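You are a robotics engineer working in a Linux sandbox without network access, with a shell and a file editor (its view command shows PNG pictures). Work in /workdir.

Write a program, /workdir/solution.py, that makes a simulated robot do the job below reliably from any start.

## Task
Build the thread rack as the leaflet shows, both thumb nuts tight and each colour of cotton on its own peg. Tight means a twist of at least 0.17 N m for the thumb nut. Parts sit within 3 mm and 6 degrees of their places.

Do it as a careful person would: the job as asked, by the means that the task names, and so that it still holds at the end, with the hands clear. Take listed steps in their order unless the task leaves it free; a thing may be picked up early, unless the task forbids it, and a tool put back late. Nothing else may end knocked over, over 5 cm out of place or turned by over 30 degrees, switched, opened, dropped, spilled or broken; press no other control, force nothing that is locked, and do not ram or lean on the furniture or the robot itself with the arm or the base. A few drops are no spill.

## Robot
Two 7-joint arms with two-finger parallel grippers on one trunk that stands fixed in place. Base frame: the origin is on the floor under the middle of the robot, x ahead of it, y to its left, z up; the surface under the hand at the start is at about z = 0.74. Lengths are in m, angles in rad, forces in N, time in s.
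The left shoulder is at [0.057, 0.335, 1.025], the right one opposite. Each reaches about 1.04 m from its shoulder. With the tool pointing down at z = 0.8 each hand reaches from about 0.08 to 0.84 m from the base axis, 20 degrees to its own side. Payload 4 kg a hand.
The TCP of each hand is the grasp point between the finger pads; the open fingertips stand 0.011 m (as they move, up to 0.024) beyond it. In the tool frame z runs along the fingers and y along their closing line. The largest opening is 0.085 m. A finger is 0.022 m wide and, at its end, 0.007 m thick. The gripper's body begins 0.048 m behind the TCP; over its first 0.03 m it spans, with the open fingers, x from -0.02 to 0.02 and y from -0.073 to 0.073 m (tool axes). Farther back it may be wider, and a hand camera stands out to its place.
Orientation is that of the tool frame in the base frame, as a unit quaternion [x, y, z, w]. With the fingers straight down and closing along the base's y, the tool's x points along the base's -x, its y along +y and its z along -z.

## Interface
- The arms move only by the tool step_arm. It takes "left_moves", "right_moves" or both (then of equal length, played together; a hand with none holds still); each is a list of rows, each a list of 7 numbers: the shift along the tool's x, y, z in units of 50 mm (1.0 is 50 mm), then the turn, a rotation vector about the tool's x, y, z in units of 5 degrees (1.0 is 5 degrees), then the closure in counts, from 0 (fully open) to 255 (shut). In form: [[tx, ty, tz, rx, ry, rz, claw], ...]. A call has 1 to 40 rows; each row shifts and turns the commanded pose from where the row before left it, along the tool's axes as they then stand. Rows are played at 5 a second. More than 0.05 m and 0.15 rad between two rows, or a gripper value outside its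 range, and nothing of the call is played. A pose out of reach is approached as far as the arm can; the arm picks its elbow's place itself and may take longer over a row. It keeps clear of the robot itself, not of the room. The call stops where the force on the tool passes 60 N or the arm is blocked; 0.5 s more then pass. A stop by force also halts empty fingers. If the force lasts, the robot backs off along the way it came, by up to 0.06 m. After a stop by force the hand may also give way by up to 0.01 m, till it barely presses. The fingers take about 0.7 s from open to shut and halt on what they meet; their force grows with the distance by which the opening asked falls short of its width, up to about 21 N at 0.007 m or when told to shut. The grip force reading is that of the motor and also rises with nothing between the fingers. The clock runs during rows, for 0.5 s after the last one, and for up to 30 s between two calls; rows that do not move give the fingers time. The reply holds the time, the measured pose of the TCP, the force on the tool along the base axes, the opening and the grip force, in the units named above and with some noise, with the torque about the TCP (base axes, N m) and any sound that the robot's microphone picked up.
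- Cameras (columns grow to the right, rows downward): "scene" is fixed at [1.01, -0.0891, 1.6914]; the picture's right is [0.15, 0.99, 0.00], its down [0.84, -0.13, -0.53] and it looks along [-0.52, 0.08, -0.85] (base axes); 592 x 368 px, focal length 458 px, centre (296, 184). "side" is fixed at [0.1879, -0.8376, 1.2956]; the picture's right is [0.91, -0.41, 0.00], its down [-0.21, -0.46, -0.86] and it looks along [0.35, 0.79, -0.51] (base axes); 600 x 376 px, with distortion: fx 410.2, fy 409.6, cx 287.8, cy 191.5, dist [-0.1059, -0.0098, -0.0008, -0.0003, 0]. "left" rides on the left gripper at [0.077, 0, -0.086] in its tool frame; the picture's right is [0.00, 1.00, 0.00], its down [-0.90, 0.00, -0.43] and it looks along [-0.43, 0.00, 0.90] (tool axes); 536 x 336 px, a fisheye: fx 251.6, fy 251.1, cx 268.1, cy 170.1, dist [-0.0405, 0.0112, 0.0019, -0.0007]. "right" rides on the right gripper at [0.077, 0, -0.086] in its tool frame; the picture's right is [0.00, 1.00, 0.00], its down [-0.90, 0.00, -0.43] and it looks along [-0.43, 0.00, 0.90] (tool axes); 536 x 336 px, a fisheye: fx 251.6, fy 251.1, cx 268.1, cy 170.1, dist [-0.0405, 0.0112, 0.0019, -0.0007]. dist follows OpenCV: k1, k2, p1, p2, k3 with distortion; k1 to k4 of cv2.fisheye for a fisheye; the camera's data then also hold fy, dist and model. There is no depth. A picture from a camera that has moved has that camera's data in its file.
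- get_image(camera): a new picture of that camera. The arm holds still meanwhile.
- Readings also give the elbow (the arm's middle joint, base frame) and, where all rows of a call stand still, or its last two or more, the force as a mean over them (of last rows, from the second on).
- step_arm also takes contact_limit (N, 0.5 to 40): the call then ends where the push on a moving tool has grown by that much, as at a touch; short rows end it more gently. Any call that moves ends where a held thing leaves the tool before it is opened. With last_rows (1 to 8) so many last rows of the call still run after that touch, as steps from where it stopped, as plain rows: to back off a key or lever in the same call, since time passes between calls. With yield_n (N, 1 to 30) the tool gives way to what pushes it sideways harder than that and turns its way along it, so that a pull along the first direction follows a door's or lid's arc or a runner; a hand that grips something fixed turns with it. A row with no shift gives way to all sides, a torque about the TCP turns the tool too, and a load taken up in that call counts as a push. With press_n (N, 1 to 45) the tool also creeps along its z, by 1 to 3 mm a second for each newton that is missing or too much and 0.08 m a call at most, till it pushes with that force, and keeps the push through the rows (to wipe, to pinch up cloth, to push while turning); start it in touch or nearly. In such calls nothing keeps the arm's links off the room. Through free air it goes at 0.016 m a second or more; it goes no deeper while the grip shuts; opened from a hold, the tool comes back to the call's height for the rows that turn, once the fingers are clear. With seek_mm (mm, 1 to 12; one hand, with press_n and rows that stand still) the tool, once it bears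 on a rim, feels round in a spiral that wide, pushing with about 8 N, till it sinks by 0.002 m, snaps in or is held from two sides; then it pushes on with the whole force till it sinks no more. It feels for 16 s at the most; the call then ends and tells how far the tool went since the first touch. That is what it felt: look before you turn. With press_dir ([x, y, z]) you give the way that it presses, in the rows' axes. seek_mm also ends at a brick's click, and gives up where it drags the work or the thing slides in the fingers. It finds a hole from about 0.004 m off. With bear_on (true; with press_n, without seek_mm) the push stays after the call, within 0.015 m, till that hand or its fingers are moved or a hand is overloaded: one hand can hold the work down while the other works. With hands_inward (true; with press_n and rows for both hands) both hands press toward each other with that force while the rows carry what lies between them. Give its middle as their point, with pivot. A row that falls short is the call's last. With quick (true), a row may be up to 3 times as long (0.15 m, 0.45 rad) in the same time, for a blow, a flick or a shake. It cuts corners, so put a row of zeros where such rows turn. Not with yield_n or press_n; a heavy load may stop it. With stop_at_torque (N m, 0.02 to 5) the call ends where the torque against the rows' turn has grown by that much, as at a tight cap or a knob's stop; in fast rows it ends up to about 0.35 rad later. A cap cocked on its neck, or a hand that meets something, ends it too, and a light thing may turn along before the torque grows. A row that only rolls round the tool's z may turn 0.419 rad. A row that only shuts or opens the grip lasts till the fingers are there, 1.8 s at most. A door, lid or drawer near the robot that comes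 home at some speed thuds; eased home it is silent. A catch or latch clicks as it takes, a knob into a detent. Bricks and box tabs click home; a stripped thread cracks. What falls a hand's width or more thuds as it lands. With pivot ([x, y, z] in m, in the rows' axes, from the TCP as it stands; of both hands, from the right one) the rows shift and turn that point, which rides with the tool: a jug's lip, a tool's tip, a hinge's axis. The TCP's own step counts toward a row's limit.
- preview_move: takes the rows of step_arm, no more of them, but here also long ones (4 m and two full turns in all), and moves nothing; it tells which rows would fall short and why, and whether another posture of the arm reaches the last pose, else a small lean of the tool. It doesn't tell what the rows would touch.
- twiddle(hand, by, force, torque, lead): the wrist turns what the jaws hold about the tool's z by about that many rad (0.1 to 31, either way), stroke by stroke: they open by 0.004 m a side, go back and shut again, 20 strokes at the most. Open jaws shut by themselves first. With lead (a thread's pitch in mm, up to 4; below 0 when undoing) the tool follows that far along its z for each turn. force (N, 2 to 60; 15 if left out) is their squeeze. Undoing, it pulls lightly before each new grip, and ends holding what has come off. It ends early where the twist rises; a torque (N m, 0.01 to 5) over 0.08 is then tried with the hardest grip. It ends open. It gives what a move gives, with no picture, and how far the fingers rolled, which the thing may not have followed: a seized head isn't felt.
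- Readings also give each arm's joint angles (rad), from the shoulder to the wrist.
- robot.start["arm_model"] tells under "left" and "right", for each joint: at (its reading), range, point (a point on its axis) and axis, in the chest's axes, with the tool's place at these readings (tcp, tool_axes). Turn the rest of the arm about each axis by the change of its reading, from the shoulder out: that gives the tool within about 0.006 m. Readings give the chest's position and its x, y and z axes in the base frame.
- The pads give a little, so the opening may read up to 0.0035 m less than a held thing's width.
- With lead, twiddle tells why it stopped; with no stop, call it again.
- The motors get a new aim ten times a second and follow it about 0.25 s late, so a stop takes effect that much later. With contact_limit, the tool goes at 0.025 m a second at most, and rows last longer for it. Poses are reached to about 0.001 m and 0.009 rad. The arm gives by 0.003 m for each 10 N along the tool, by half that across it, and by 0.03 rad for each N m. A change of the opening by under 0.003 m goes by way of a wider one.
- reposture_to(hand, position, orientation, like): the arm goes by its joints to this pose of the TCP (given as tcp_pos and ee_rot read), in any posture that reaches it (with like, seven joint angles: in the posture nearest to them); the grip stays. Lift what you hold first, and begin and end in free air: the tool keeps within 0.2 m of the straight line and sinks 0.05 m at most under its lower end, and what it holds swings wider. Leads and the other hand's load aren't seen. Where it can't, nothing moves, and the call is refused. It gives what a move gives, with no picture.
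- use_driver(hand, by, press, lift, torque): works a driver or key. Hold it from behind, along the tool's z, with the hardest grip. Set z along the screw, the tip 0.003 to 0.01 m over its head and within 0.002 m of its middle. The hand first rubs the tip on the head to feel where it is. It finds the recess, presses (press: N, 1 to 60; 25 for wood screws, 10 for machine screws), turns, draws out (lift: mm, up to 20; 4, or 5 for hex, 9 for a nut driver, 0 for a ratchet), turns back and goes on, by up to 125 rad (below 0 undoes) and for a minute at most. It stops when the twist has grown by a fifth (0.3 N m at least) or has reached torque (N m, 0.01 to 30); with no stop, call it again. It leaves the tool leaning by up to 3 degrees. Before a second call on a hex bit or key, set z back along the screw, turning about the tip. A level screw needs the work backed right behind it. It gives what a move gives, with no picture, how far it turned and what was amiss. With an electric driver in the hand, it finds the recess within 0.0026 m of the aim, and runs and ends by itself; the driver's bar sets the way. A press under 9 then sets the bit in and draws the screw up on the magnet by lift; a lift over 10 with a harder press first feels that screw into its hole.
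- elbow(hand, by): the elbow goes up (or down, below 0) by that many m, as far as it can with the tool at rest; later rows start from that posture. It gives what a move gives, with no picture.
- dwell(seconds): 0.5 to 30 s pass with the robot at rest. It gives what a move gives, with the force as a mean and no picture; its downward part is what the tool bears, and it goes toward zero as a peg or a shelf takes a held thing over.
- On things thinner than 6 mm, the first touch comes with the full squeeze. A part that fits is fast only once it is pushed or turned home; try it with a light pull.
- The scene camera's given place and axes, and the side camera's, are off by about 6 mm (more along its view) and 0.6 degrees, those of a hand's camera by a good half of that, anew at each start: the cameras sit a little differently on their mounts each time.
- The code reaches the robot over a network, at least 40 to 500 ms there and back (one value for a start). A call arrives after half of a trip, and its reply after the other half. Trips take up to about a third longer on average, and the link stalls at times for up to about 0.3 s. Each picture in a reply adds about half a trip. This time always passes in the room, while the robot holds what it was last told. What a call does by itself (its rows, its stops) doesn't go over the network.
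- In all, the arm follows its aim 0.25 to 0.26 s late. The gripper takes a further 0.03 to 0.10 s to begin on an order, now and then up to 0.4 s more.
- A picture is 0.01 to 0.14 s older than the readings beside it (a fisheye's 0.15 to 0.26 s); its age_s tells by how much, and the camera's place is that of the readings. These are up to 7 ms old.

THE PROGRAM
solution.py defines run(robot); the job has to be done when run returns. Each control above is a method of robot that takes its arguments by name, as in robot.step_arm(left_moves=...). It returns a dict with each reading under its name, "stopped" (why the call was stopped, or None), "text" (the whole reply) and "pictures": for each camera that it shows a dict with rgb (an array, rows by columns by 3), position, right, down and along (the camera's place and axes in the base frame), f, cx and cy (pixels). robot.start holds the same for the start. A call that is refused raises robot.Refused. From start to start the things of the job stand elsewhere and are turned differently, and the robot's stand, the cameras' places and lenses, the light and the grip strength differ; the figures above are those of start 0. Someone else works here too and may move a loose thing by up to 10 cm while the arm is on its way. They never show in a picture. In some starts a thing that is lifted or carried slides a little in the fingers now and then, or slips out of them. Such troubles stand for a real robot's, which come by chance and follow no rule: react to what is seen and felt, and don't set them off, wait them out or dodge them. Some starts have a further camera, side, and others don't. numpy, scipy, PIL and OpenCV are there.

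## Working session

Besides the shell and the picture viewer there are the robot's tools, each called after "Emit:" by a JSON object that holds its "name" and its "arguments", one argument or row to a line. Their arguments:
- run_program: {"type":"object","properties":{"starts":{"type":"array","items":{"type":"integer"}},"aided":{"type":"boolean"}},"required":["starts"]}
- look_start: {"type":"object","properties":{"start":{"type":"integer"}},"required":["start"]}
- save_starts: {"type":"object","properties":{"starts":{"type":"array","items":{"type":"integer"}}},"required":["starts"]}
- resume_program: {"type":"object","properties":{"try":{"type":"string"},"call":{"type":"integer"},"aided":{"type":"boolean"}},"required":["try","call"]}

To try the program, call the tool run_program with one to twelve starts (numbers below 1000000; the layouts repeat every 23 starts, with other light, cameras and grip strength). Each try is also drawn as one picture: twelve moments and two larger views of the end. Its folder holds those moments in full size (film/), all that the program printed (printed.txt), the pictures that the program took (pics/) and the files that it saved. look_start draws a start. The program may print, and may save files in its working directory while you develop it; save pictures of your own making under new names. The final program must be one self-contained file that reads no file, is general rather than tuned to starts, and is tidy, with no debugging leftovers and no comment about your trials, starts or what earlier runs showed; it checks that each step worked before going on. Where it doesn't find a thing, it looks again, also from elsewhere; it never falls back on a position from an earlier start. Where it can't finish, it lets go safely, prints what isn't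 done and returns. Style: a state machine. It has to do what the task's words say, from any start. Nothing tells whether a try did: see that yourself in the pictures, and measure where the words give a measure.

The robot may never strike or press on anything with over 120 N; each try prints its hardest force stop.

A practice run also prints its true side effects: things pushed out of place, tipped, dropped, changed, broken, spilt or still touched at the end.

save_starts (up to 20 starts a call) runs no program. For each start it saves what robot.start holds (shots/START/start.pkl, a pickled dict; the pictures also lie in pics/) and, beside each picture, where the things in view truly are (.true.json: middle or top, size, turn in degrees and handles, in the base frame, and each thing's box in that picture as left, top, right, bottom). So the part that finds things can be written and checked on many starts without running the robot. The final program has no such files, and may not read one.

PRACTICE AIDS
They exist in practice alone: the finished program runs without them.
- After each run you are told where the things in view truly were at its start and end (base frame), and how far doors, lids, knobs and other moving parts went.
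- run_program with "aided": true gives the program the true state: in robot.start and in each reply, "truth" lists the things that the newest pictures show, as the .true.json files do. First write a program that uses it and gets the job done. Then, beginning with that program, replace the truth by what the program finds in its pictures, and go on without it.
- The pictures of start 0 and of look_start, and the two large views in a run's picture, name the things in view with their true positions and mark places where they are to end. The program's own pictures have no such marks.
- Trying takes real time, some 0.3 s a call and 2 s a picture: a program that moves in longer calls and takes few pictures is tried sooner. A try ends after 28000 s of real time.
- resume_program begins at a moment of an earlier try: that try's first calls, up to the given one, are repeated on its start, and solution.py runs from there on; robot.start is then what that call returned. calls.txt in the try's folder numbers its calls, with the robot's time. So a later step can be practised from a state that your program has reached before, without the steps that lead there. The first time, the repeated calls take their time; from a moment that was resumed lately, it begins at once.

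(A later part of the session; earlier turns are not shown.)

```bash
cd /workdir && cat src/30_vision.py src/32_search.py src/33_colours.py src/34_finding.py
```

```text
# ---------------------------------------------------------------- pictures

MOUNT = frame_zx((0.077, 0, -0.086), (-0.43, 0, 0.9028), Y)


class Camera:
    """A hand camera; its mount and the colour that it gives to the boards are learnt from its pictures."""

    def __init__(self):
        self.mount, self.board = MOUNT, None


class View:
    """One picture of a hand camera."""

    def __init__(self, picture, camera, opening):
        left, _, right = np.linalg.svd(np.array([picture["right"], picture["down"], picture["along"]]).T)
        self.tool = frame(picture["position"], left @ right) @ inverse(MOUNT)
        self.camera, self.rgb = camera, np.ascontiguousarray(picture["rgb"], np.uint8)
        self.focal = np.array([picture["f"], picture.get("fy", picture["f"])])
        self.centre = np.array([picture["cx"], picture["cy"]])
        self.lens = [*picture["dist"][::-1], 1.0]
        self.fingers, self.load = Solids(finger_solids(opening) + PALM), Solids([])

    @property
    def pose(self):
        return self.tool @ self.camera.mount

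    def project(self, points):
        pose = self.pose
        local = (points - pose[:3, 3]) @ pose[:3, :3]
        radius = np.hypot(local[..., 0], local[..., 1]) + 1e-12
        angle = np.minimum(np.arctan2(radius, local[..., 2]), 1.5)
        scale = angle * np.polyval(self.lens, angle ** 2) / radius
        return local[..., :2] * scale[..., None] * self.focal + self.centre

    def free(self):
        """The pixels inside the lens's circle that the hand and its load leave free."""
        (height, width), stride = self.rgb.shape[:2], 4
        pixels = np.stack(np.meshgrid(np.arange(0, width, stride), np.arange(0, height, stride)), -1) + stride / 2
        plane = ((pixels - self.centre) / self.focal).reshape(-1, 2)
        bent = np.linalg.norm(plane, axis=1)
        angles = np.linspace(0, 1.5, 60)
        angle = np.interp(bent, angles * np.polyval(self.lens, angles ** 2), angles)
        far = apply(self.camera.mount, np.c_[unit(plane) * np.sin(angle)[:, None], np.cos(angle)])
        eye = self.camera.mount[:3, 3]
        free = (bent * self.focal[0] < width / 2 - 8) & ~self.fingers.hide(eye, far, 4 * MM)
        free &= ~self.load.hide(eye, far, 2 * MM)
        return cv2.resize(free.reshape(pixels.shape[:2]).astype(np.uint8), (width, height),
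                          interpolation=cv2.INTER_NEAREST)

    def sample(self, pixels, image=None):
        image = self.rgb if image is None else image
        return cv2.remap(image, pixels.astype(np.float32), None, cv2.INTER_LINEAR)

    def frames(self, pixels, margin=5):
        """Whether the pixels lie inside the picture and the lens's circle."""
        height, width = self.rgb.shape[:2]
        return ((np.linalg.norm(pixels - self.centre, axis=-1) < width / 2 - 4 - margin)
                & (pixels[..., 1] > margin) & (pixels[..., 1] < height - 1 - margin))

    def shows(self, points, hiders=None):
        eye = self.pose[:3, 3]
        local, own_eye = apply(inverse(self.tool), points), self.camera.mount[:3, 3]
        shown = self.frames(self.project(points)) & ~self.fingers.hide(own_eye, local, 1 * MM)
        shown &= ~self.load.hide(own_eye, local, 1.5 * MM)
        return shown if hiders is None else shown & ~hiders.hide(eye, points)


# ---------------------------------------------------------------- fitting a model to edges

PEAKS = 4


class Trace:
    """The edges that one picture shows near the outline of one thing."""

    def __init__(self, view, thing, hiders, reach):
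        self.view, self.thing = view, thing
        pose = view.pose
        eye = pose[:3, 3]
        points, directions = thing.shape.outline(apply(inverse(thing.pose), eye))
        points, directions = apply(thing.pose, points), directions @ thing.pose[:3, :3].T
        sideways = np.cross(unit(points - eye), directions)
        keep = view.shows(points, hiders) & (np.linalg.norm(sideways, axis=1) > 0.3)
        points, directions, sideways = points[keep], directions[keep], unit(sideways[keep])
        self.points, self.count = points, len(points)
        if not self.count:
            return
        self.pixels = view.project(points)
        tangent = unit(view.project(points + 1e-5 * directions) - self.pixels)
        self.normal = tangent[:, ::-1] * [-1, 1]
        rate = np.sum((view.project(points + 1e-5 * sideways) - self.pixels) * self.normal, axis=1) / 1e-5
        self.pull = rate[:, None] * sideways
        self.find_peaks(tangent, reach)

    def by_thing(self, centre):
        """How far each point moves in the picture as the thing shifts, or turns about the centre."""
        return np.c_[self.pull, np.cross(self.points - centre, self.pull)]

    def by_camera(self):
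        pose = self.view.pose
        return -self.by_thing(pose[:3, 3]) @ np.kron(np.eye(2), pose[:3, :3])

    def find_peaks(self, tangent, reach):
        """The strongest steps of colour across each point of the outline, to a part of a pixel."""
        offsets = np.arange(-reach - 2, reach + 2.1, 0.5)
        line = self.pixels[:, None] + offsets[:, None] * self.normal[:, None]
        lanes = [self.view.sample(line + lane * tangent[:, None]).astype(np.float32) for lane in (-1, 0, 1)]
        profile = sum(lanes) / 3
        step = np.linalg.norm(ndimage.gaussian_filter1d(profile, 1.3, axis=1, order=1), axis=2) * 2
        slant = np.linalg.norm(ndimage.gaussian_filter1d(lanes[2] - lanes[0], 1.3, axis=1), axis=2) / 2
        level = ndimage.uniform_filter1d(profile.mean(axis=2), 7, axis=1) + 25
        before, here, after = step[:, 2:-4], step[:, 3:-3], step[:, 4:-2]
        contrast = np.maximum(here - slant[:, 3:-3], 0) / level[:, 3:-3] * ((here > before) & (here >= after))
        exact = offsets[3:-3] + 0.25 * (before - after) / np.minimum(before - 2 * here + after, -1e-6)
        best = np.argsort(-contrast, axis=1)[:, :PEAKS]
        contrast = np.take_along_axis(contrast, best, axis=1)
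        self.offsets = np.clip(np.take_along_axis(exact, best, axis=1), -reach - 2, reach + 2)
        self.strength = contrast ** 2 / (contrast ** 2 + 0.05 ** 2)


def hiders_of(thing, others):
    return Solids([solid for other in others if other is not thing
                   and np.linalg.norm(other.centre - thing.centre) < other.shape.size + thing.shape.size + 0.15
                   for solid in other.solids])


def traces_of(thing, views, others, reach):
    hiders = hiders_of(thing, others)
    traces = [Trace(view, thing, hiders, reach) for view in views]
    return [trace for trace in traces if trace.count >= 5]


def nudge(things, centre, change):
    """Moves things by a small shift and a small turn about the centre."""
    for thing in things:
        thing.pose = frame(centre + change[:3]) @ turn(change[3:]) @ frame(-centre) @ thing.pose


def descend(slopes, traces, prior, so_far, reach):
    """The change that draws the outlines on to the edges, which are weighed ever more sharply; and its score."""
    offsets, strength = np.vstack([trace.offsets for trace in traces]), np.vstack([trace.strength for trace in traces])
    change = np.zeros(slopes.shape[1])
    for blur in np.geomspace(reach / 2, max(reach / 5, 0.55), 10):
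        belief = strength * np.exp(-0.5 * ((offsets - (slopes @ change)[:, None]) / blur) ** 2)
        belief /= (belief.sum(axis=1, keepdims=True) + 0.15) * max(blur, 1.0) ** 2
        change = np.linalg.solve(slopes.T @ (slopes * belief.sum(axis=1, keepdims=True)) + prior,
                                 slopes.T @ np.sum(belief * offsets, axis=1) - prior @ so_far)
    support = strength * np.exp(-0.5 * ((offsets - (slopes @ change)[:, None]) / 0.8) ** 2)
    return change, float(support.max(axis=1).sum() / (len(support) + 10))


def leeway(millimetres, radians, pose=np.eye(4), centre=None):
    """A prior that allows such shifts along, and turns about, the pose's axes; for changes about the centre."""
    lever = np.zeros(3) if centre is None else pose[:3, 3] - centre
    to_own = np.kron(np.eye(2), pose[:3, :3].T) @ np.block([[np.eye(3), np.cross(np.eye(3), lever).T],
                                                            [np.zeros((3, 3)), np.eye(3)]])
    return to_own.T @ np.diag(1 / np.r_[np.array(millimetres) * MM, radians] ** 2) @ to_own


FREE = leeway((10, 10, 10), (0.3, 0.3, 0.3))
LEVEL = leeway((10, 10, 1e-3), (1e-5, 1e-5, 0.3))


def fit(thing, views, others=(), prior=FREE, reaches=(6, 3, 2), riders=()):
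    """Fits the thing's pose, with what rides on it, to the pictures, and scores how well they bear it out."""
    so_far, thing.score, thing.seen = np.zeros(6), 0.0, 0
    for reach in reaches:
        traces = [trace for part in (thing, *riders) for trace in traces_of(part, views, others, reach)]
        if not traces:
            break
        centre = thing.centre
        slopes = np.vstack([trace.by_thing(centre) for trace in traces])
        change, thing.score = descend(slopes, traces, prior, so_far, reach)
        nudge((thing, *riders), centre, change)
        so_far, thing.seen = so_far + change, len(slopes)
    return thing


def adjust(things, views, others=(), reaches=(3, 2, 2)):
    """Fits the things' poses and the cameras' mounts together."""
    cameras = list({id(view.camera): view.camera for view in views}.values())
    size = 6 * (len(things) + len(cameras))
    prior = block_diag(*[LEVEL if thing.shape in (BASE, BOARD) else FREE for thing in things], *[FREE] * len(cameras))
    for reach in reaches:
        traces = [trace for thing in things for trace in traces_of(thing, views, others, reach)]
        slopes = np.zeros((sum(trace.count for trace in traces), size))
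        row = 0
        for trace in traces:
            own, lens = things.index(trace.thing), len(things) + cameras.index(trace.view.camera)
            slopes[row:row + trace.count, 6 * own:6 * own + 6] = trace.by_thing(trace.thing.centre)
            slopes[row:row + trace.count, 6 * lens:6 * lens + 6] = trace.by_camera()
            row += trace.count
        change = descend(slopes, traces, prior, np.zeros(size), reach)[0].reshape(-1, 6)
        for thing, part in zip(things, change):
            nudge([thing], thing.centre, part)
        for camera, part in zip(cameras, change[len(things):]):
            camera.mount = camera.mount @ frame(part[:3]) @ turn(part[3:])


# ---------------------------------------------------------------- searching

LOGARITHM = np.log(np.arange(256) + 25).astype(np.float32)
LAYER, BINS = 4 * MM, 8


class Sweep:
    """The edges of many pictures laid on level planes: they add up only at their true height."""

    def __init__(self, views, area, pitch=2 * MM):
        self.views, self.pitch, self.layers = views, pitch, {}
        self.cells = 8 * np.ceil(area.half[:2] / pitch / 4).astype(int)
        self.origin = area.pose @ frame([*(-self.cells * pitch / 2), -area.pose[2, 3]])

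    def laid(self, view, height):
        """The part of the plane that a view covers: its window, its edges and their weight."""
        eye = apply(inverse(self.origin), view.pose[:3, 3])
        above = eye[2] - height
        first = np.clip(np.floor((eye[:2] - 2 * above) / self.pitch / 8), 0, self.cells // 8).astype(int)
        last = np.clip(np.ceil((eye[:2] + 2 * above) / self.pitch / 8), 0, self.cells // 8).astype(int)
        if above < 0.05 or np.any(last <= first):
            return None
        xs, ys = ((8 * np.arange(first[k] - 1, last[k] + 1) + 3.5) * self.pitch for k in (0, 1))
        points = np.stack([*np.meshgrid(xs, ys, indexing="ij"), np.full((len(xs), len(ys)), height)], axis=-1)
        distance = np.linalg.norm(points - eye, axis=-1)
        coarse = np.dstack([view.project(apply(self.origin, points)), above ** 2 / (distance ** 2 + 0.15 ** 2) ** 2 / 6])
        fine = cv2.resize(coarse.astype(np.float32), None, fx=8, fy=8, interpolation=cv2.INTER_LINEAR)[8:-8, 8:-8]
        pixels = np.ascontiguousarray(fine[..., :2])
        weight = cv2.erode(view.sample(pixels, view.free), np.ones((3, 3), np.uint8)) * fine[..., 2]
        image = cv2.GaussianBlur(cv2.LUT(view.sample(pixels), LOGARITHM), (3, 3), 0.6)
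        dx, dy = cv2.Scharr(image, -1, 0, 1, scale=1 / 32), cv2.Scharr(image, -1, 1, 0, scale=1 / 32)
        ones = np.ones((1, 3), np.float32)
        cosine, sine = cv2.transform(dx * dx - dy * dy, ones), cv2.transform(2 * dx * dy, ones)
        scale = weight / (cv2.magnitude(cosine, sine) + 0.07 ** 2)
        return np.s_[8 * first[0]:8 * last[0], 8 * first[1]:8 * last[1]], cosine * scale, sine * scale, weight

    def layer(self, index):
        """For each direction across an edge, how clearly the plane shows one (-7 to 7)."""
        if index not in self.layers:
            sums = np.zeros((3, *self.cells), np.float32)
            for view in self.views:
                window, *maps = self.laid(view, TABLE + index * LAYER) or (None,)
                for total, part in zip(sums, maps):
                    total[window] += part
            cosine, sine = 7 * sums[:2] / (sums[2] + 0.1)
            self.layers[index] = np.array([np.rint(np.cos(angle) * cosine + np.sin(angle) * sine)
                                           for angle in 2 * np.pi * np.arange(BINS) / BINS], np.int8)
        return self.layers[index]

    def match(self, points, directions):
        """The mean evidence for these edges, for each shift of them that keeps their middle in the area."""
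        cells = np.rint(points[:, :2] / self.pitch).astype(int).tolist()
        layers = np.rint((points[:, 2] - TABLE) / LAYER).astype(int).tolist()
        bins = (np.rint(np.arctan2(directions[:, 0], -directions[:, 1]) / np.pi * BINS).astype(int) % BINS).tolist()
        total, (rows, columns) = np.zeros(self.cells, np.int16), self.cells
        for first in range(0, len(cells), 18):
            part = np.zeros(self.cells, np.int8)
            for (x, y), layer, direction in itertools.islice(zip(cells, layers, bins), first, first + 18):
                if abs(x) < rows and abs(y) < columns:
                    part[max(-x, 0):rows - max(x, 0), max(-y, 0):columns - max(y, 0)] += \
                        self.layer(layer)[direction, max(x, 0):rows + min(x, 0), max(y, 0):columns + min(y, 0)]
            total += part
        return total

    def propose(self, shape, rest, count):
        """The best poses of a shape that lies in this way, whatever its place and heading."""
        rest = shifted(rest, -apply(rest, shape.middle) * [1, 1, 0])
        points, directions = shape.outline(apply(inverse(rest), [1e-3, 2e-3, 50]))
        points, directions = apply(rest, points), directions @ rest[:3, :3].T
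        usable = (np.abs(directions[:, 2]) < 0.9) & (points[:, 2] > TABLE + 3 * MM)
        lengthwise = np.abs(directions[:, 0]) > 0.7
        groups = [np.flatnonzero(usable & kind) for kind in (lengthwise, ~lengthwise)]
        chosen = np.concatenate([np.resize(group[spread_out(points[group] * [1, 1, 0], 36, MM)], 36)
                                 for group in groups if len(group)])
        points, directions = points[chosen], directions[chosen]
        circle = 2 * np.pi / (shape.turns if abs(rest[2, 2]) > 0.999 else 1)
        steps = 1 if circle < 1 else int(np.ceil(circle * shape.size / self.pitch / 1.8))
        best, yaws = np.full(self.cells, -1, np.int16), np.zeros(self.cells, np.float32)
        for yaw in np.arange(steps) * circle / steps:
            axes = turn(yaw * Z)[:3, :3]
            total = self.match(points @ axes.T, directions @ axes.T)
            np.putmask(yaws, total > best, yaw)
            np.maximum(best, total, out=best)
        smooth = cv2.GaussianBlur(best.astype(np.float32), (3, 3), 0.4)
        peaks = np.argwhere((smooth == cv2.dilate(smooth, np.ones((7, 7), np.uint8))) & (best > 0))
        peaks = peaks[np.argsort(-best[tuple(peaks.T)])[:count]]
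        return [Thing(shape, self.origin @ level_frame([*(peak * self.pitch), 0], yaws[tuple(peak)]) @ rest)
                for peak in peaks]


def spread_out(points, count, spacing):
    """Indices of up to so many points that lie well apart."""
    chosen, distance = [], np.full(len(points), np.inf)
    while len(chosen) < count and distance.max() > spacing:
        chosen.append(np.argmax(distance))
        distance = np.minimum(distance, np.linalg.norm(points - points[chosen[-1]], axis=1))
    return np.array(chosen)



# ---------------------------------------------------------------- colours

# Brightness, red against green and blue against green, as logarithms and relative to the boards.
COTTONS = {
    "white": (0.33, 0.07, 0.0), "grey": (-0.15, 0.06, 0.03), "brown": (-0.68, 0.39, -0.24),
    "black": (-1.0, 0.1, 0.0), "green": (-0.6, -0.53, -0.66), "teal": (-0.32, -0.86, 0.05),
    "blue": (-0.52, -0.23, 0.6), "purple": (-0.46, 0.51, 0.68), "red": (-0.67, 1.1, 0.04),
    "orange": (-0.36, 0.68, -0.72), "yellow": (-0.22, 0.24, -1.22), "pink": (0.03, 0.56, 0.21)}
WOOD, BRASS = (-0.1, 0.23, -0.24), (-0.45, 0.3, -0.72)
AROUND = np.array([heading(angle) for angle in np.arange(16) * np.pi / 8])
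COTTON_SURFACE = np.vstack([np.c_[12.6 * MM * AROUND + height * MM * Z, AROUND] for height in (13, 20, 27)])
FLANGE_SURFACE = np.vstack([np.c_[8.5 * MM * AROUND + (20 + 20 * end) * MM * Z, np.tile(end * Z, (16, 1))]
                            for end in (-1, 1)])
NUT_SURFACE = np.vstack([np.c_[7 * MM * AROUND + 16 * MM * Z, np.tile(Z, (16, 1))],
                         np.c_[10.5 * MM * AROUND + 5 * MM * Z, np.tile(-Z, (16, 1))],
                         np.c_[13 * MM * AROUND + 10 * MM * Z, AROUND]])
BOARD_SURFACE = np.array([[x * MM, y * MM, BOARD_HEIGHT, *Z] for x in range(-140, 141, 20) for y in range(-110, 111, 20)])


def colours_of(thing, surface, view, others):
    """The colours (logarithms) of those surface points that face the camera, as if they all faced up."""
    points, normals = apply(thing.pose, surface[:, :3]), surface[:, 3:] @ thing.pose[:3, :3].T
    facing = np.sum(unit(view.pose[:3, 3] - points) * normals, axis=1) > 0.25
    facing[facing] = view.shows(points[facing], hiders_of(thing, others))
    if not facing.any():
        return np.zeros((0, 3))
    return np.log(view.sample(view.project(points[facing])[None])[0] + 8.0) + 0.55 * (1 - normals[facing, 2:])


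def balance(views, known):
    """Learns what colour each camera gives to the boards."""
    for camera in {view.camera for view in views}:
        camera.board = np.median(np.vstack([colours_of(board, BOARD_SURFACE, view, known) for board in known for view in views
                                            if board.shape is BOARD and view.camera is camera]), axis=0)


def tone(thing, surface, views, others):
    """The tone of a surface, or None where it is not seen."""
    colours = np.vstack([colours_of(thing, surface, view, others) - view.camera.board for view in views])
    if len(colours) < 6:
        return None
    red, green, blue = np.median(colours, axis=0)
    return np.array([(red + green + blue) / 3, red - green, blue - green])


def unlike(one, other):
    return np.linalg.norm((np.array(one) - other) / [0.3, 0.12, 0.12])


def looks_right(thing, views, others):
    """Whether the colours suit a reel or a nut; the larger parts are told by their edges alone."""
    if thing.shape is NUT:
        seen = tone(thing, NUT_SURFACE, views, others)
        return seen is not None and unlike(seen, BRASS) < 2.6
    if thing.shape is REEL:
        flange, cotton = (tone(thing, surface, views, others) for surface in (FLANGE_SURFACE, COTTON_SURFACE))
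        return (flange is None or unlike(flange, WOOD) < 3.5) and (flange is not None or cotton is not None) \
            and (cotton is None or min(unlike(cotton, colour) for colour in COTTONS.values()) < 3.5)
    return True


def name_colours(reels, names, views, others):
    """Gives each reel one of the names, so that they suit best as a whole."""
    tones = [tone(reel, COTTON_SURFACE, views_on(reel.centre, views, 14), others) for reel in reels]
    cost = [[9.0 if seen is None else unlike(seen, COTTONS[name]) ** 2 for name in names] for seen in tones]
    for reel, name in zip(*linear_sum_assignment(np.reshape(cost, (len(reels), len(names))))):
        reels[reel].colour = names[name]


def overlap(one, other, share=0.04):
    """Whether two things would stand in the same place."""
    if np.linalg.norm(one.centre - other.centre) > one.shape.size + other.shape.size:
        return False
    if len(one.shape.core) > len(other.shape.core):
        one, other = other, one
    inside = apply(inverse(other.pose) @ one.pose, one.shape.core)
    return np.mean(other.shape.body.distance(as_balls(inside)) < 0) > share


def behind(thing, other):
    x, _, z = apply(inverse(other.pose), thing.centre)
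    return other.shape is LEAFLET and abs(x) < 0.21 and z < 0


def best_of(candidates, count, known, least):
    """The best candidates that stand clear of one another and of the known things."""
    chosen = []
    for candidate in sorted(candidates, key=lambda thing: -thing.score):
        if len(chosen) < count and candidate.score >= least \
                and not any(overlap(candidate, other) for other in [*known, *chosen]):
            chosen.append(candidate)
    return chosen


def find_layout(views):
    """The leaflet, the base, the boards and the sides in their slots, as far as distant views show them."""
    sweep, found = Sweep(views, box((120, 1150), (-1000, 1000), (0, 1)), 4 * MM), []
    for shape, count in ((LEAFLET, 1), (BASE, 1), (BOARD, 2)):
        candidates = [fit(thing, views, found, LEVEL, (6, 4, 3))
                      for thing in sweep.propose(shape, RESTS[shape][0], 5 * count)]
        found += best_of(candidates, count, found, 0.38)
    if found:
        adjust(found, views, found, (4, 3, 2))
    slots = [board.pose @ end @ level_frame((x * MM, 0, 6 * MM), yaw) for board in found if board.shape is BOARD
             for end in BOARD.symmetries for x in KIT_SLOTS for yaw in (0, np.pi)]
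    return found + best_of([fit(Thing(SIDE, pose), views, found, LEVEL, (4, 3, 2)) for pose in slots], 2, [], 0.3)


def area_round(points, margin):
    """The smallest level rectangle round the points, widened by the margin, with its x the long way."""
    centre, size, degrees = cv2.minAreaRect(np.asarray(points)[:, :2].astype(np.float32, order="C"))
    pose = level_frame([*centre, TABLE + 0.02], np.radians(degrees) + (size[1] > size[0]) * np.pi / 2)
    return Solid(pose, np.array([max(size) / 2 + margin, min(size) / 2 + margin, 0.1]))


def raster(area, spacing):
    """Points that cover the area, row by row to and fro."""
    xs, ys = (np.linspace(-half, half, 2 + int(2 * half / spacing)) for half in area.half[:2])
    return apply(area.pose, [(x, y, 0) for row, x in enumerate(xs) for y in (ys[::-1] if row % 2 else ys)])


def views_on(point, views, count):
    """The views that show the point best."""
    def remoteness(view):
        pixel = view.project(point)
        if not view.frames(pixel, 12) or not view.free[int(pixel[1]), int(pixel[0])]:
            return np.inf
        return np.linalg.norm(view.pose[:3, 3] - point)

    return [view for view in sorted(views, key=remoteness)[:count] if remoteness(view) < np.inf]


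def underside(thing, others):
    """The thing's gap to whatever is nearest, the table included; below 0 where it cuts into something."""
    points = apply(thing.pose, np.vstack([thing.shape.corners, thing.shape.edges[:, :3]]))
    near = Solids([solid for other in others if other is not thing for solid in other.solids])
    return min(points[:, 2].min() - TABLE, near.distance(as_balls(points)).min())


def settle(thing, views, others):
    """Sets the thing squarely on the table, a board or the base, if the pictures bear that out as well."""
    up = thing.pose[2, :3]
    square = np.round(up) if thing.shape.turns < 24 or abs(up[2]) > 0.5 else unit(up * [1, 1, 0])
    if up @ square < np.cos(0.12) or np.linalg.norm(square) > 1.01:
        return thing
    level = Thing(thing.shape, thing.pose)
    nudge([level], level.centre, np.r_[0, 0, 0, np.cross(thing.pose[:3, :3] @ square, Z)])
    heights = TABLE + np.array([*LEVELS, 6] if thing.shape is SIDE else LEVELS) * MM
    lowest = apply(level.pose, thing.shape.corners)[:, 2].min()
    height = heights[np.argmin(np.abs(heights - lowest))]
    if abs(height - lowest) < 2.5 * MM:
        level.pose = thing.shape.resting(level.pose, height)
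        fit(level, views, [other for other in others if other is not thing], LEVEL, (2, 2))
        if level.score > thing.score - 0.04:
            thing.pose, thing.score = level.pose, level.score
    return thing


def hollow(nut, views, others):
    """From 1 where the nut's hole shows dark as it should to -1 where it does not; 0 where it faces away."""
    contrasts = []
    for view in views:
        hole, collar = (colours_of(nut, np.c_[radius * MM * AROUND, np.tile(-Z, (16, 1))], view, others)
                        for radius in (1, 5.5))
        if len(hole) and len(collar):
            contrasts.append(np.median(collar) - np.median(hole))
    return np.clip(np.median(contrasts) / 0.2 - 1, -1, 1) if contrasts else 0.0


def tumbled(nut, views, others):
    """The nut in the attitude that suits the pictures best: its outline alone says little about that."""
    trials = [Thing(NUT, frame(nut.centre) @ attitude @ frame(-NUT.middle))
              for attitude in orientations(np.arange(5) * np.pi / 5, 8, 1)]
    best = max((fit(trial, views, others, reaches=(3, 2)) for trial in [*trials, Thing(NUT, nut.pose)]),
               key=lambda trial: trial.score + 0.2 * hollow(trial, views, others))
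    return settle(fit(best, views, others, reaches=(2, 2)), views, others)


def find_pins(views, known):
    """The pins on one half of the board that has no slots."""
    return best_of([fit(Thing(PINS, board.pose @ end), views_on(apply(board.pose @ end, PINS.middle), views, 8), known, LEVEL, (2,))
                    for board in known if board.shape is BOARD for end in BOARD.symmetries], 1, [], 0.3)


def find(shape, count, sweep, known, doubtful=True):
    """Up to so many things of this shape; the likelier ways of lying are tried first."""
    candidates, sure = [], []
    for rest in RESTS[shape]:
        fresh = (thing for thing in sweep.propose(shape, rest, 30 + 5 * count)
                 if not any(overlap(thing, other, 0.25) or behind(thing, other) for other in known + sure))
        for thing in itertools.islice(fresh, 4 + count - len(sure)):
            views = views_on(thing.centre, sweep.views, 6)
            if fit(thing, views, known, reaches=(4, 2)).score < 0.3 or not looks_right(thing, views, known):
                continue
            if shape is not NUT:
                candidates.append(settle(fit(thing, views, known, reaches=(3, 2)), views, known))
            elif not any(overlap(thing, other) for other in candidates):
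                candidates.append(tumbled(thing, views, known))
        candidates = [thing for thing in candidates if abs(underside(thing, known)) < 3.5 * MM]
        sure = best_of(candidates, count, known, 0.42 if shape is NUT else 0.52)
        if len(sure) == count:
            break
    return best_of(candidates, count, known, 0.3) if doubtful else sure
```

```bash
cd /workdir && cat src/40_arm.py src/50_motion.py
```

```text
# ---------------------------------------------------------------- arms

FULL_OPENING = 0.085
ROW_SHIFT, ROW_TURN = 0.045, 0.14


def claw_for(opening):
    return float(np.clip(255 * (1 - opening / (FULL_OPENING + 0.001)), 0, 255))


class Arm:
    """One arm: its readings, its kinematics and its plain moves."""

    def __init__(self, rig, name):
        self.rig, self.name = rig, name
        self.model = rig.robot.start["arm_model"][name]
        self.chest = np.array(rig.reply["chest position"], float)
        points = np.array(self.model["point"])
        self.shoulder = self.chest + [points[0][0], points[0][1], points[1][2]]
        self.upper = np.linalg.norm(points[3] - points[1])
        self.fore = np.linalg.norm(points[5] - points[3])
        self.tool = np.linalg.norm(np.array(self.model["tcp"]) - points[5])
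        self.roll_sign = np.sign(np.dot(self.model["axis"][6], self.model["tool_axes"][2]))
        self.offset, self.skew = np.zeros(3), np.eye(3)
        self.claw = 0.0
        self.aim = self.pose

    def reading(self, key):
        return np.array(self.rig.reply[f"{self.name}_{key}"], float)

    @property
    def pose(self):
        """The tool's pose: its reading, less the error that the last picture's data showed."""
        axes = Rotation.from_quat(self.reading("ee_rot")).as_matrix()
        return frame(self.reading("tcp_pos") + self.offset, self.skew @ axes)

    @property
    def opening(self):
        return float(self.reading("opening"))

    @property
    def force(self):
        steady = f"{self.name}_mean force" in self.rig.reply
        return self.reading("mean force" if steady else "force")

    def adopt(self, pose):
        """Takes the tool's pose from a picture, which gives it more exactly than the reading."""
        before = self.pose
        self.offset = pose[:3, 3] - self.reading("tcp_pos")
        self.skew = pose[:3, :3] @ Rotation.from_quat(self.reading("ee_rot")).as_matrix().T
        self.aim = self.aim @ inverse(before) @ pose

    # kinematics

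    def posture(self, poses):
        """For poses (n, 4, 4), with the elbow up: spare reach, wrist bend, last joint, elbow, wrist."""
        tool_x, tool_z = poses[:, :3, 0], poses[:, :3, 2]
        wrist = poses[:, :3, 3] - self.tool * tool_z
        length = np.linalg.norm(wrist - self.shoulder, axis=1)
        out = unit(wrist - self.shoulder)
        hinge = unit(np.cross(Z, out))
        used = np.minimum(length, self.upper + self.fore - 1e-6)
        along = (self.upper ** 2 - self.fore ** 2 + used ** 2) / (2 * used)
        rise = np.sqrt(np.maximum(self.upper ** 2 - along ** 2, 0))
        elbow = self.shoulder + along[:, None] * out + rise[:, None] * np.cross(out, hinge)
        forearm = unit(wrist - elbow)
        bend = np.arccos(np.clip(np.sum(forearm * tool_z, axis=1), -1, 1))
        pin = unit(np.cross(forearm, tool_z))
        pin *= np.where(np.sum(pin * hinge, axis=1) < -0.5, -1, 1)[:, None]
        zero = np.cross(tool_z, pin)
        roll = np.arctan2(np.sum(np.cross(zero, tool_x) * tool_z, axis=1), np.sum(zero * tool_x, axis=1))
        spare = np.minimum(self.upper + self.fore - length, length - 0.27)
        return spare, bend, roll, elbow, wrist

    def forward(self, joints):
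        pose = np.eye(4)
        for angle, at, point, axis in zip(joints, self.model["at"], self.model["point"], self.model["axis"]):
            pose = pose @ frame(point) @ turn(unit(axis) * (angle - at)) @ frame(-np.array(point))
        return frame(self.chest) @ pose @ frame(self.model["tcp"], np.array(self.model["tool_axes"]).T)

    def elbow_up_joints(self, pose):
        _, bend, roll, _, wrist = self.posture(pose[None])
        out = wrist[0] - self.shoulder
        swing = np.arctan2(out[1], out[0]) * np.sign(self.model["axis"][0][2])

        def miss(joints):
            error = inverse(pose) @ self.forward(joints)
            return np.r_[error[:3, 3], 0.3 * rotation_vector(error), joints[2]]

        return least_squares(miss, [swing, 0.5, 0, 1.3, 0, bend[0], self.roll_sign * roll[0]]).x

    def strain(self, poses):
        """What the poses cost the arm; infinite where it cannot take them."""
        spare, bend, roll, _, _ = self.posture(poses)
        cost = (2 * np.exp(-np.maximum(spare, 0) / 0.02) + np.exp((bend - 2.0) / 0.12) + 0.7 * np.exp(-bend / 0.2)
                + np.exp((np.abs(roll) - 2.7) / 0.3))
        return np.where((spare > 1.5 * MM) & (bend < 1.99) & (np.abs(roll) < 2.8), cost, np.inf)

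    def polar(self, pose):
        """The wrist's bearing, distance and height from the shoulder, the tool's z as seen that way, and its roll."""
        out = pose[:3, 3] - self.tool * pose[:3, 2] - self.shoulder
        bearing = np.arctan2(out[1], out[0])
        seen = turn(-bearing * Z) @ pose
        roll = yaw_of(inverse(frame_zx(0 * Z, seen[:3, 2], np.cross(seen[:3, 2], Y))) @ seen)
        return np.array([bearing, np.hypot(out[0], out[1]), out[2], *seen[:3, 2], roll])

    def from_polar(self, polar):
        bearing, distance, height, *tool_z, roll = polar
        seen = frame_zx([distance, 0, height] + self.tool * unit(tool_z), tool_z, np.cross(tool_z, Y))
        return level_frame(self.shoulder, bearing) @ seen @ turn(roll * Z)

    def sweep(self, start, goal, spacing=0.025):
        """Poses on the way round the shoulder to the goal, rolling the way that the last joint allows."""
        first, last = self.polar(start), self.polar(goal)
        for polar, pose in ((first, start), (last, goal)):
            roll = self.posture(pose[None])[2][0]
            polar[6] = roll + wrapped(polar[6] - roll) if abs(polar[6]) > 1.8 and abs(roll) > 1.8 else polar[6]
        if abs(first[6]) > 2.0 and gap(start, self.pose)[1] < 0.5:
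            joint = self.roll_sign * self.reading("joint angles")[6]
            first[6] = joint + wrapped(first[6] - joint)
        change = np.abs(last - first)
        length = max(gap(start, goal)[0], 0.17 * (change[6] + change[0]), 0.2 * np.linalg.norm(change[3:6]))
        return np.array([self.from_polar(first + share * (last - first))
                         for share in np.linspace(0, 1, 2 + int(length / spacing))])

    def raised(self, poses, lift):
        """The poses lifted, and moved in or out where that would take them out of reach."""
        out = poses[:, :3, 3] - self.tool * poses[:, :3, 2] - self.shoulder
        length, distance = np.linalg.norm(out, axis=1), np.hypot(out[:, 0], out[:, 1])
        least, most = (np.sqrt(np.maximum(limit ** 2 - (out[:, 2] + lift) ** 2, 0.01))
                       for limit in (np.minimum(length, 0.3), np.maximum(length, self.upper + self.fore - 0.015)))
        poses = poses.copy()
        poses[:, :2, 3] += out[:, :2] * (np.clip(distance, least, most) / distance - 1)[:, None]
        poses[:, 2, 3] += lift
        return poses

    # moves

    def rows(self, poses, step):
        """Rows that pass along the poses at an even pace; step is a row's length, for all poses or for each."""
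        poses = [self.aim, *poses]
        legs = np.array([gap(a, b) for a, b in zip(poses, poses[1:])])
        clock = np.r_[0, np.cumsum(np.maximum(legs[:, 0] / step, legs[:, 1] / ROW_TURN) + 1e-6)]
        rows, at = [], self.aim
        for place in np.interp(np.linspace(0, clock[-1], 2 + int(clock[-1]))[1:], clock, np.arange(len(poses))):
            leg = min(int(place), len(legs) - 1)
            following = between(poses[leg], poses[leg + 1], place - leg)
            change = inverse(at) @ following
            rows.append([*(change[:3, 3] / 0.05).tolist(),
                         *(np.degrees(rotation_vector(change)) / 5).tolist(), self.claw])
            at = following
        return rows

    def still(self, count):
        return [[0.0] * 6 + [self.claw] for _ in range(count)]

    def play(self, rows, **options):
        """Plays rows; returns why the arm was stopped, or None."""
        for first in range(0, len(rows), 40):
            reply = self.rig.call("step_arm", **{f"{self.name}_moves": rows[first:first + 40]}, **options)
            if reply["stopped"]:
                return reply["stopped"]
        return None

    def follow(self, poses, step=ROW_SHIFT, rest=1, **options):
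        """Moves through the poses; returns why the arm was stopped, or None."""
        stopped = self.play(self.rows(poses, step) + self.still(rest), **options)
        distance, angle = gap(self.pose, poses[-1])
        if stopped or options.get("press_n") or distance > 6 * MM or angle > 0.04:
            self.aim = self.pose
        else:
            self.aim = between(poses[-1], self.pose, 0.25)
        return stopped

    def is_at(self, pose, distance=6 * MM, angle=0.04):
        return bool(np.all(np.array(gap(self.pose, pose)) < [distance, angle]))

    def set_opening(self, opening):
        self.claw = claw_for(opening)
        self.play(self.still(1))

    def shut(self):
        self.claw = 255.0
        self.play(self.still(1))

    def special(self, control, **arguments):
        """A control that leaves the tool at a pose of its own choosing."""
        reply = self.rig.call(control, hand=self.name, **arguments)
        self.aim = self.pose
        return reply

    def reposture(self, pose):
        """Goes by the joints to the pose, with the elbow up."""
        self.special("reposture_to", position=(pose[:3, 3] - self.offset).tolist(),
                     orientation=Rotation.from_matrix(pose[:3, :3]).as_quat().tolist(),
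                     like=self.elbow_up_joints(pose).tolist())


# ---------------------------------------------------------------- moving among things

LIFTS = np.arange(14) * 0.025
ROOM = 0.04
GAZES = orientations((0, 0.3, 0.6, 0.9, 1.2), 12, 12)


def cheapest_levels(toll):
    """For each station the level of the cheapest way that climbs at the first and comes down at the last."""
    total, choices = np.cumsum(toll[0]), []
    for station in toll[1:]:
        options = np.array([np.r_[np.inf, total[:-1]] + 0.4, total, np.r_[total[1:], np.inf] + 0.4])
        choices.append(options.argmin(axis=0) - 1)
        total = options.min(axis=0) + station
    levels = [np.argmin(total + np.cumsum(toll[-1]) - toll[-1])]
    for choice in choices[::-1]:
        levels.append(levels[-1] + choice[levels[-1]])
    return levels[::-1]


class Load:
    """A thing between the fingers; its hold is its pose in the tool's axes."""

    FIRM, LOOSE = ((1.0, 0.6, 0.7), (0.012, 0.012, 0.01)), ((6, 0.6, 6), (0.015, 0.2, 0.015))

    def __init__(self, thing, width, hold):
        self.thing, self.width, self.hold, self.anchor, self.best = thing, width, hold, hold, 0.55

    @property
    def grips(self):
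        return Grips(inverse(self.hold)[None], np.array([self.width]), np.zeros(1))

    def fitted(self, view, hold, freedom, reaches):
        trial = Thing(self.thing.shape, view.tool @ hold)
        return fit(trial, [view], (), leeway(*freedom, view.tool, trial.centre), reaches)

    def measure(self, view):
        """Takes the hold from a picture: as it was grasped, unless it has plainly slid."""
        seen = self.fitted(view, self.anchor, self.FIRM, (4, 2))
        slides = [(0, 0, 0)]
        if seen.score < 0.8 * self.best:
            slides = itertools.product((0, -4 * MM, 4 * MM), (0, -4 * MM, 4 * MM, 9 * MM), (0, -0.15, 0.15))
        slid = max((self.fitted(view, frame((x, 0, z)) @ turn(pitch * Y) @ self.anchor, self.LOOSE, (6, 3, 2))
                    for x, z, pitch in slides), key=lambda trial: trial.score)
        note("hold", self.thing, "firm", seen.score, seen.seen, deviation(view.tool @ self.anchor, seen.pose, view.tool, seen.shape), "loose", slid.score, deviation(view.tool @ self.anchor, slid.pose, view.tool, seen.shape))  # DBG
        if slid.score > seen.score + 0.05:
            seen, self.anchor = slid, inverse(view.tool) @ slid.pose
        self.hold, self.best = inverse(view.tool) @ seen.pose, max(self.best, seen.score)
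        self.thing.pose = seen.pose
        view.load = Solids([solid.moved(self.hold) for solid in seen.shape.solids])


class Hand(Arm):
    """An arm with its camera and its load, which keeps clear of what has been found."""

    def __init__(self, rig, name):
        super().__init__(rig, name)
        self.camera = Camera()
        self.load = None

    @property
    def other(self):
        return next(hand for hand in self.rig.hands if hand is not self)

    def look(self):
        view = View(self.rig.picture(self.name), self.camera, self.opening)
        self.adopt(view.tool)
        if self.load:
            self.load.measure(view)
        return view

    def obstacles(self, *without):
        columns = [rod(*hand.shoulder[:2] / MM, (600, 1100), 130) for hand in self.rig.hands]
        return Solids([solid for thing in self.rig.things if thing not in without for solid in thing.solids] + columns)

    def body(self, opening, hold=None, shape=None):
        """Balls, in the tool's axes, for the hand and what it holds."""
        balls = hand_balls(int(round(np.clip(opening, 0, FULL_OPENING) / MM)))
        if hold is None:
            return balls
        return np.vstack([balls, np.c_[apply(hold, shape.balls[:, :3]), shape.balls[:, 3]]])

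    def own_body(self):
        if self.load:
            return self.body(self.opening, self.load.hold, self.load.thing.shape)
        return self.body(max(self.opening, (1 - self.claw / 255) * FULL_OPENING))

    def clearance(self, poses, body, obstacles):
        """For each pose the least gap to an obstacle, and the height of the lowest point over the floor."""
        _, _, _, elbow, wrist = self.posture(poses)
        forearm = wrist[:, None] + np.linspace(0, 1, 5)[:, None] * (elbow - wrist)[:, None]
        centres = np.concatenate([body[:, :3] @ poses[:, :3, :3].transpose(0, 2, 1) + poses[:, None, :3, 3], forearm], 1)
        radii = np.broadcast_to(np.r_[body[:, 3], [0.06] * 5], centres.shape[:2])
        gaps = obstacles.distance(np.c_[centres.reshape(-1, 3), radii.ravel()], ROOM).reshape(radii.shape)
        return gaps.min(axis=1), (centres[..., 2] - radii).min(axis=1) - self.rig.floor

    def route(self, goal):
        """The lowest roomy way to the goal, and the clearance along it."""
        sweep = self.sweep(self.aim, goal)
        poses = np.stack([self.raised(sweep, lift) for lift in LIFTS], axis=1)
        gaps, height = self.clearance(poses.reshape(-1, 4, 4), self.own_body(), self.obstacles())
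        gaps = np.minimum(gaps, height)
        toll = (1 + 40 * (1 - gaps / ROOM) ** 4 + 1000 * (gaps < 0) + 4 * np.clip(1 - height / 0.08, 0, 1)
                + 100 * np.isinf(self.strain(poses.reshape(-1, 4, 4)))).reshape(poses.shape[:2])
        levels = cheapest_levels(toll)
        cells = ([(0, level) for level in range(levels[0])] + list(enumerate(levels))
                 + [(len(sweep) - 1, level) for level in range(levels[-1])[::-1]])
        stations, levels = np.array(cells).T
        gaps = gaps.reshape(toll.shape)[stations, levels]
        if gaps.min() < min(gaps[0], gaps[-1], 0) - 2 * MM:
            raise Blocked(f"there is no free way for the {self.name} hand")
        return poses[stations, levels], gaps

    def go(self, goal, rest=1):
        """Goes over and round things to a pose in free air."""
        for _ in range(2):
            poses, gaps = self.route(goal)
            steps = np.clip(1.2 * ndimage.minimum_filter1d(gaps, 3), 0.012, ROW_SHIFT)
            stopped = self.follow(poses[1:], steps[1:], rest)
            if stopped:
                raise Trouble(f"the {self.name} hand was stopped on its way: {stopped}")
            if self.is_at(goal):
                return
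            self.straighten()
        raise Blocked(f"the {self.name} hand did not reach its goal")

    def straighten(self):
        """Brings the elbow back up where it has drifted aside."""
        if self.posture(self.pose[None])[3][0, 2] - self.reading("elbow")[2] > 0.015:
            self.special("elbow", by=0.2)

    def stance(self, bearing, distance, height, pitch=0.0):
        """A pose by the tool's bearing and distance from the shoulder, with the camera on the far side."""
        out = heading(bearing)
        position = self.shoulder * [1, 1, 0] + distance * out + height * Z
        return frame_zx(position, np.sin(pitch) * out - np.cos(pitch) * Z, out + Z)

    @property
    def berth(self):
        """The pose out to the side in which the arm leaves the table to the other one."""
        return self.stance(1.35 * np.sign(self.shoulder[1]), 0.36, 1.15)

    @property
    def is_parked(self):
        return self.is_at(self.berth, 0.02, 0.1)

    def park(self):
        if not self.is_parked:
            self.go(self.berth)

    def effort(self, poses):
        """About how many seconds it takes to get to each pose."""
        roll = np.abs(self.posture(poses)[2] - self.posture(self.aim[None])[2])
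        lean = np.linalg.norm(poses[:, :3, 2] - self.aim[:3, 2], axis=1)
        return np.maximum(np.linalg.norm(poses[:, :3, 3] - self.aim[:3, 3], axis=1) / 0.2, np.hypot(roll, lean) / 0.7)

    def viewpoints(self, point, distance, flattest=1.0):
        """Poses that aim the camera at the point from this distance, and what they cost the arm."""
        cameras = GAZES @ self.camera.mount
        poses = GAZES.copy()
        poses[:, :3, 3] = point - distance * cameras[:, :3, 2] - cameras[:, :3, 3]
        slant = np.arccos(-cameras[:, 2, 2])
        cost = self.strain(poses)
        usable = (slant <= flattest) & (cost < 1.5)
        return poses[usable], cost[usable]

    def first_free(self, poses, cost, margin=0.025):
        """The cheapest of the poses at which the hand has room, or None."""
        order, body, obstacles = np.argsort(cost), self.own_body(), self.obstacles()
        for first in range(0, len(order), 40):
            batch = poses[order[first:first + 40]]
            gaps, height = self.clearance(batch, body, obstacles)
            free = np.flatnonzero((gaps >= margin) & (height > 0.06))
            if len(free):
                return batch[free[0]]
        return None

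    def outlook(self, point, distance, earlier=(), **slants):
        """A free pose that shows the point: near at hand, from above, and unlike the earlier ones."""
        for farther in (1, 1.2, 1.5, 2):
            poses, cost = self.viewpoints(point, farther * distance, **slants)
            gaze = poses[:, :3, :3] @ self.camera.mount[:3, 2]
            cost = cost + 0.12 * self.effort(poses) + 2 * (1 + gaze[:, 2])
            for pose in earlier:
                cost += 3 * np.exp(-np.linalg.norm(gaze - pose[:3, :3] @ self.camera.mount[:3, 2], axis=1) / 0.4)
                cost += np.exp(-np.linalg.norm(poses[:, :3, 0] - pose[:3, 0], axis=1) / 0.8)
            pose = self.first_free(poses, cost)
            if pose is not None:
                return pose
        return None

    def handicap(self, point):
        """How awkward it is for this hand to look at the point."""
        poses, cost = self.viewpoints(point, 0.32)
        return np.min(cost + 2 * (1 + poses[:, 2, :3] @ self.camera.mount[:3, 2]), initial=9) \
            + 0.3 * np.linalg.norm(point - self.shoulder)


class Rig:
    """The robot with its newest readings, and the things that have been found."""

    def __init__(self, robot):
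        self.robot, self.reply, self.things = robot, robot.start, []
        self.floor, self.area, self.ground = TABLE, None, None
        self.hands = [Hand(self, name) for name in ("left", "right")]

    def call(self, control, **arguments):
        try:
            self.reply = getattr(self.robot, control)(**arguments)
        except self.robot.Refused as refusal:
            raise Trouble(f"{control} was refused: {refusal}") from None
        return self.reply

    def picture(self, camera):
        return self.robot.get_image(camera=camera)["pictures"][camera]

    def all(self, *shapes):
        return [thing for thing in self.things if thing.shape in shapes]

    def on_table(self, points):
        """Whether the points lie where the table is known to be: among the things that stood on it."""
        return self.ground.find_simplex(points[:, :2]) >= 0
```

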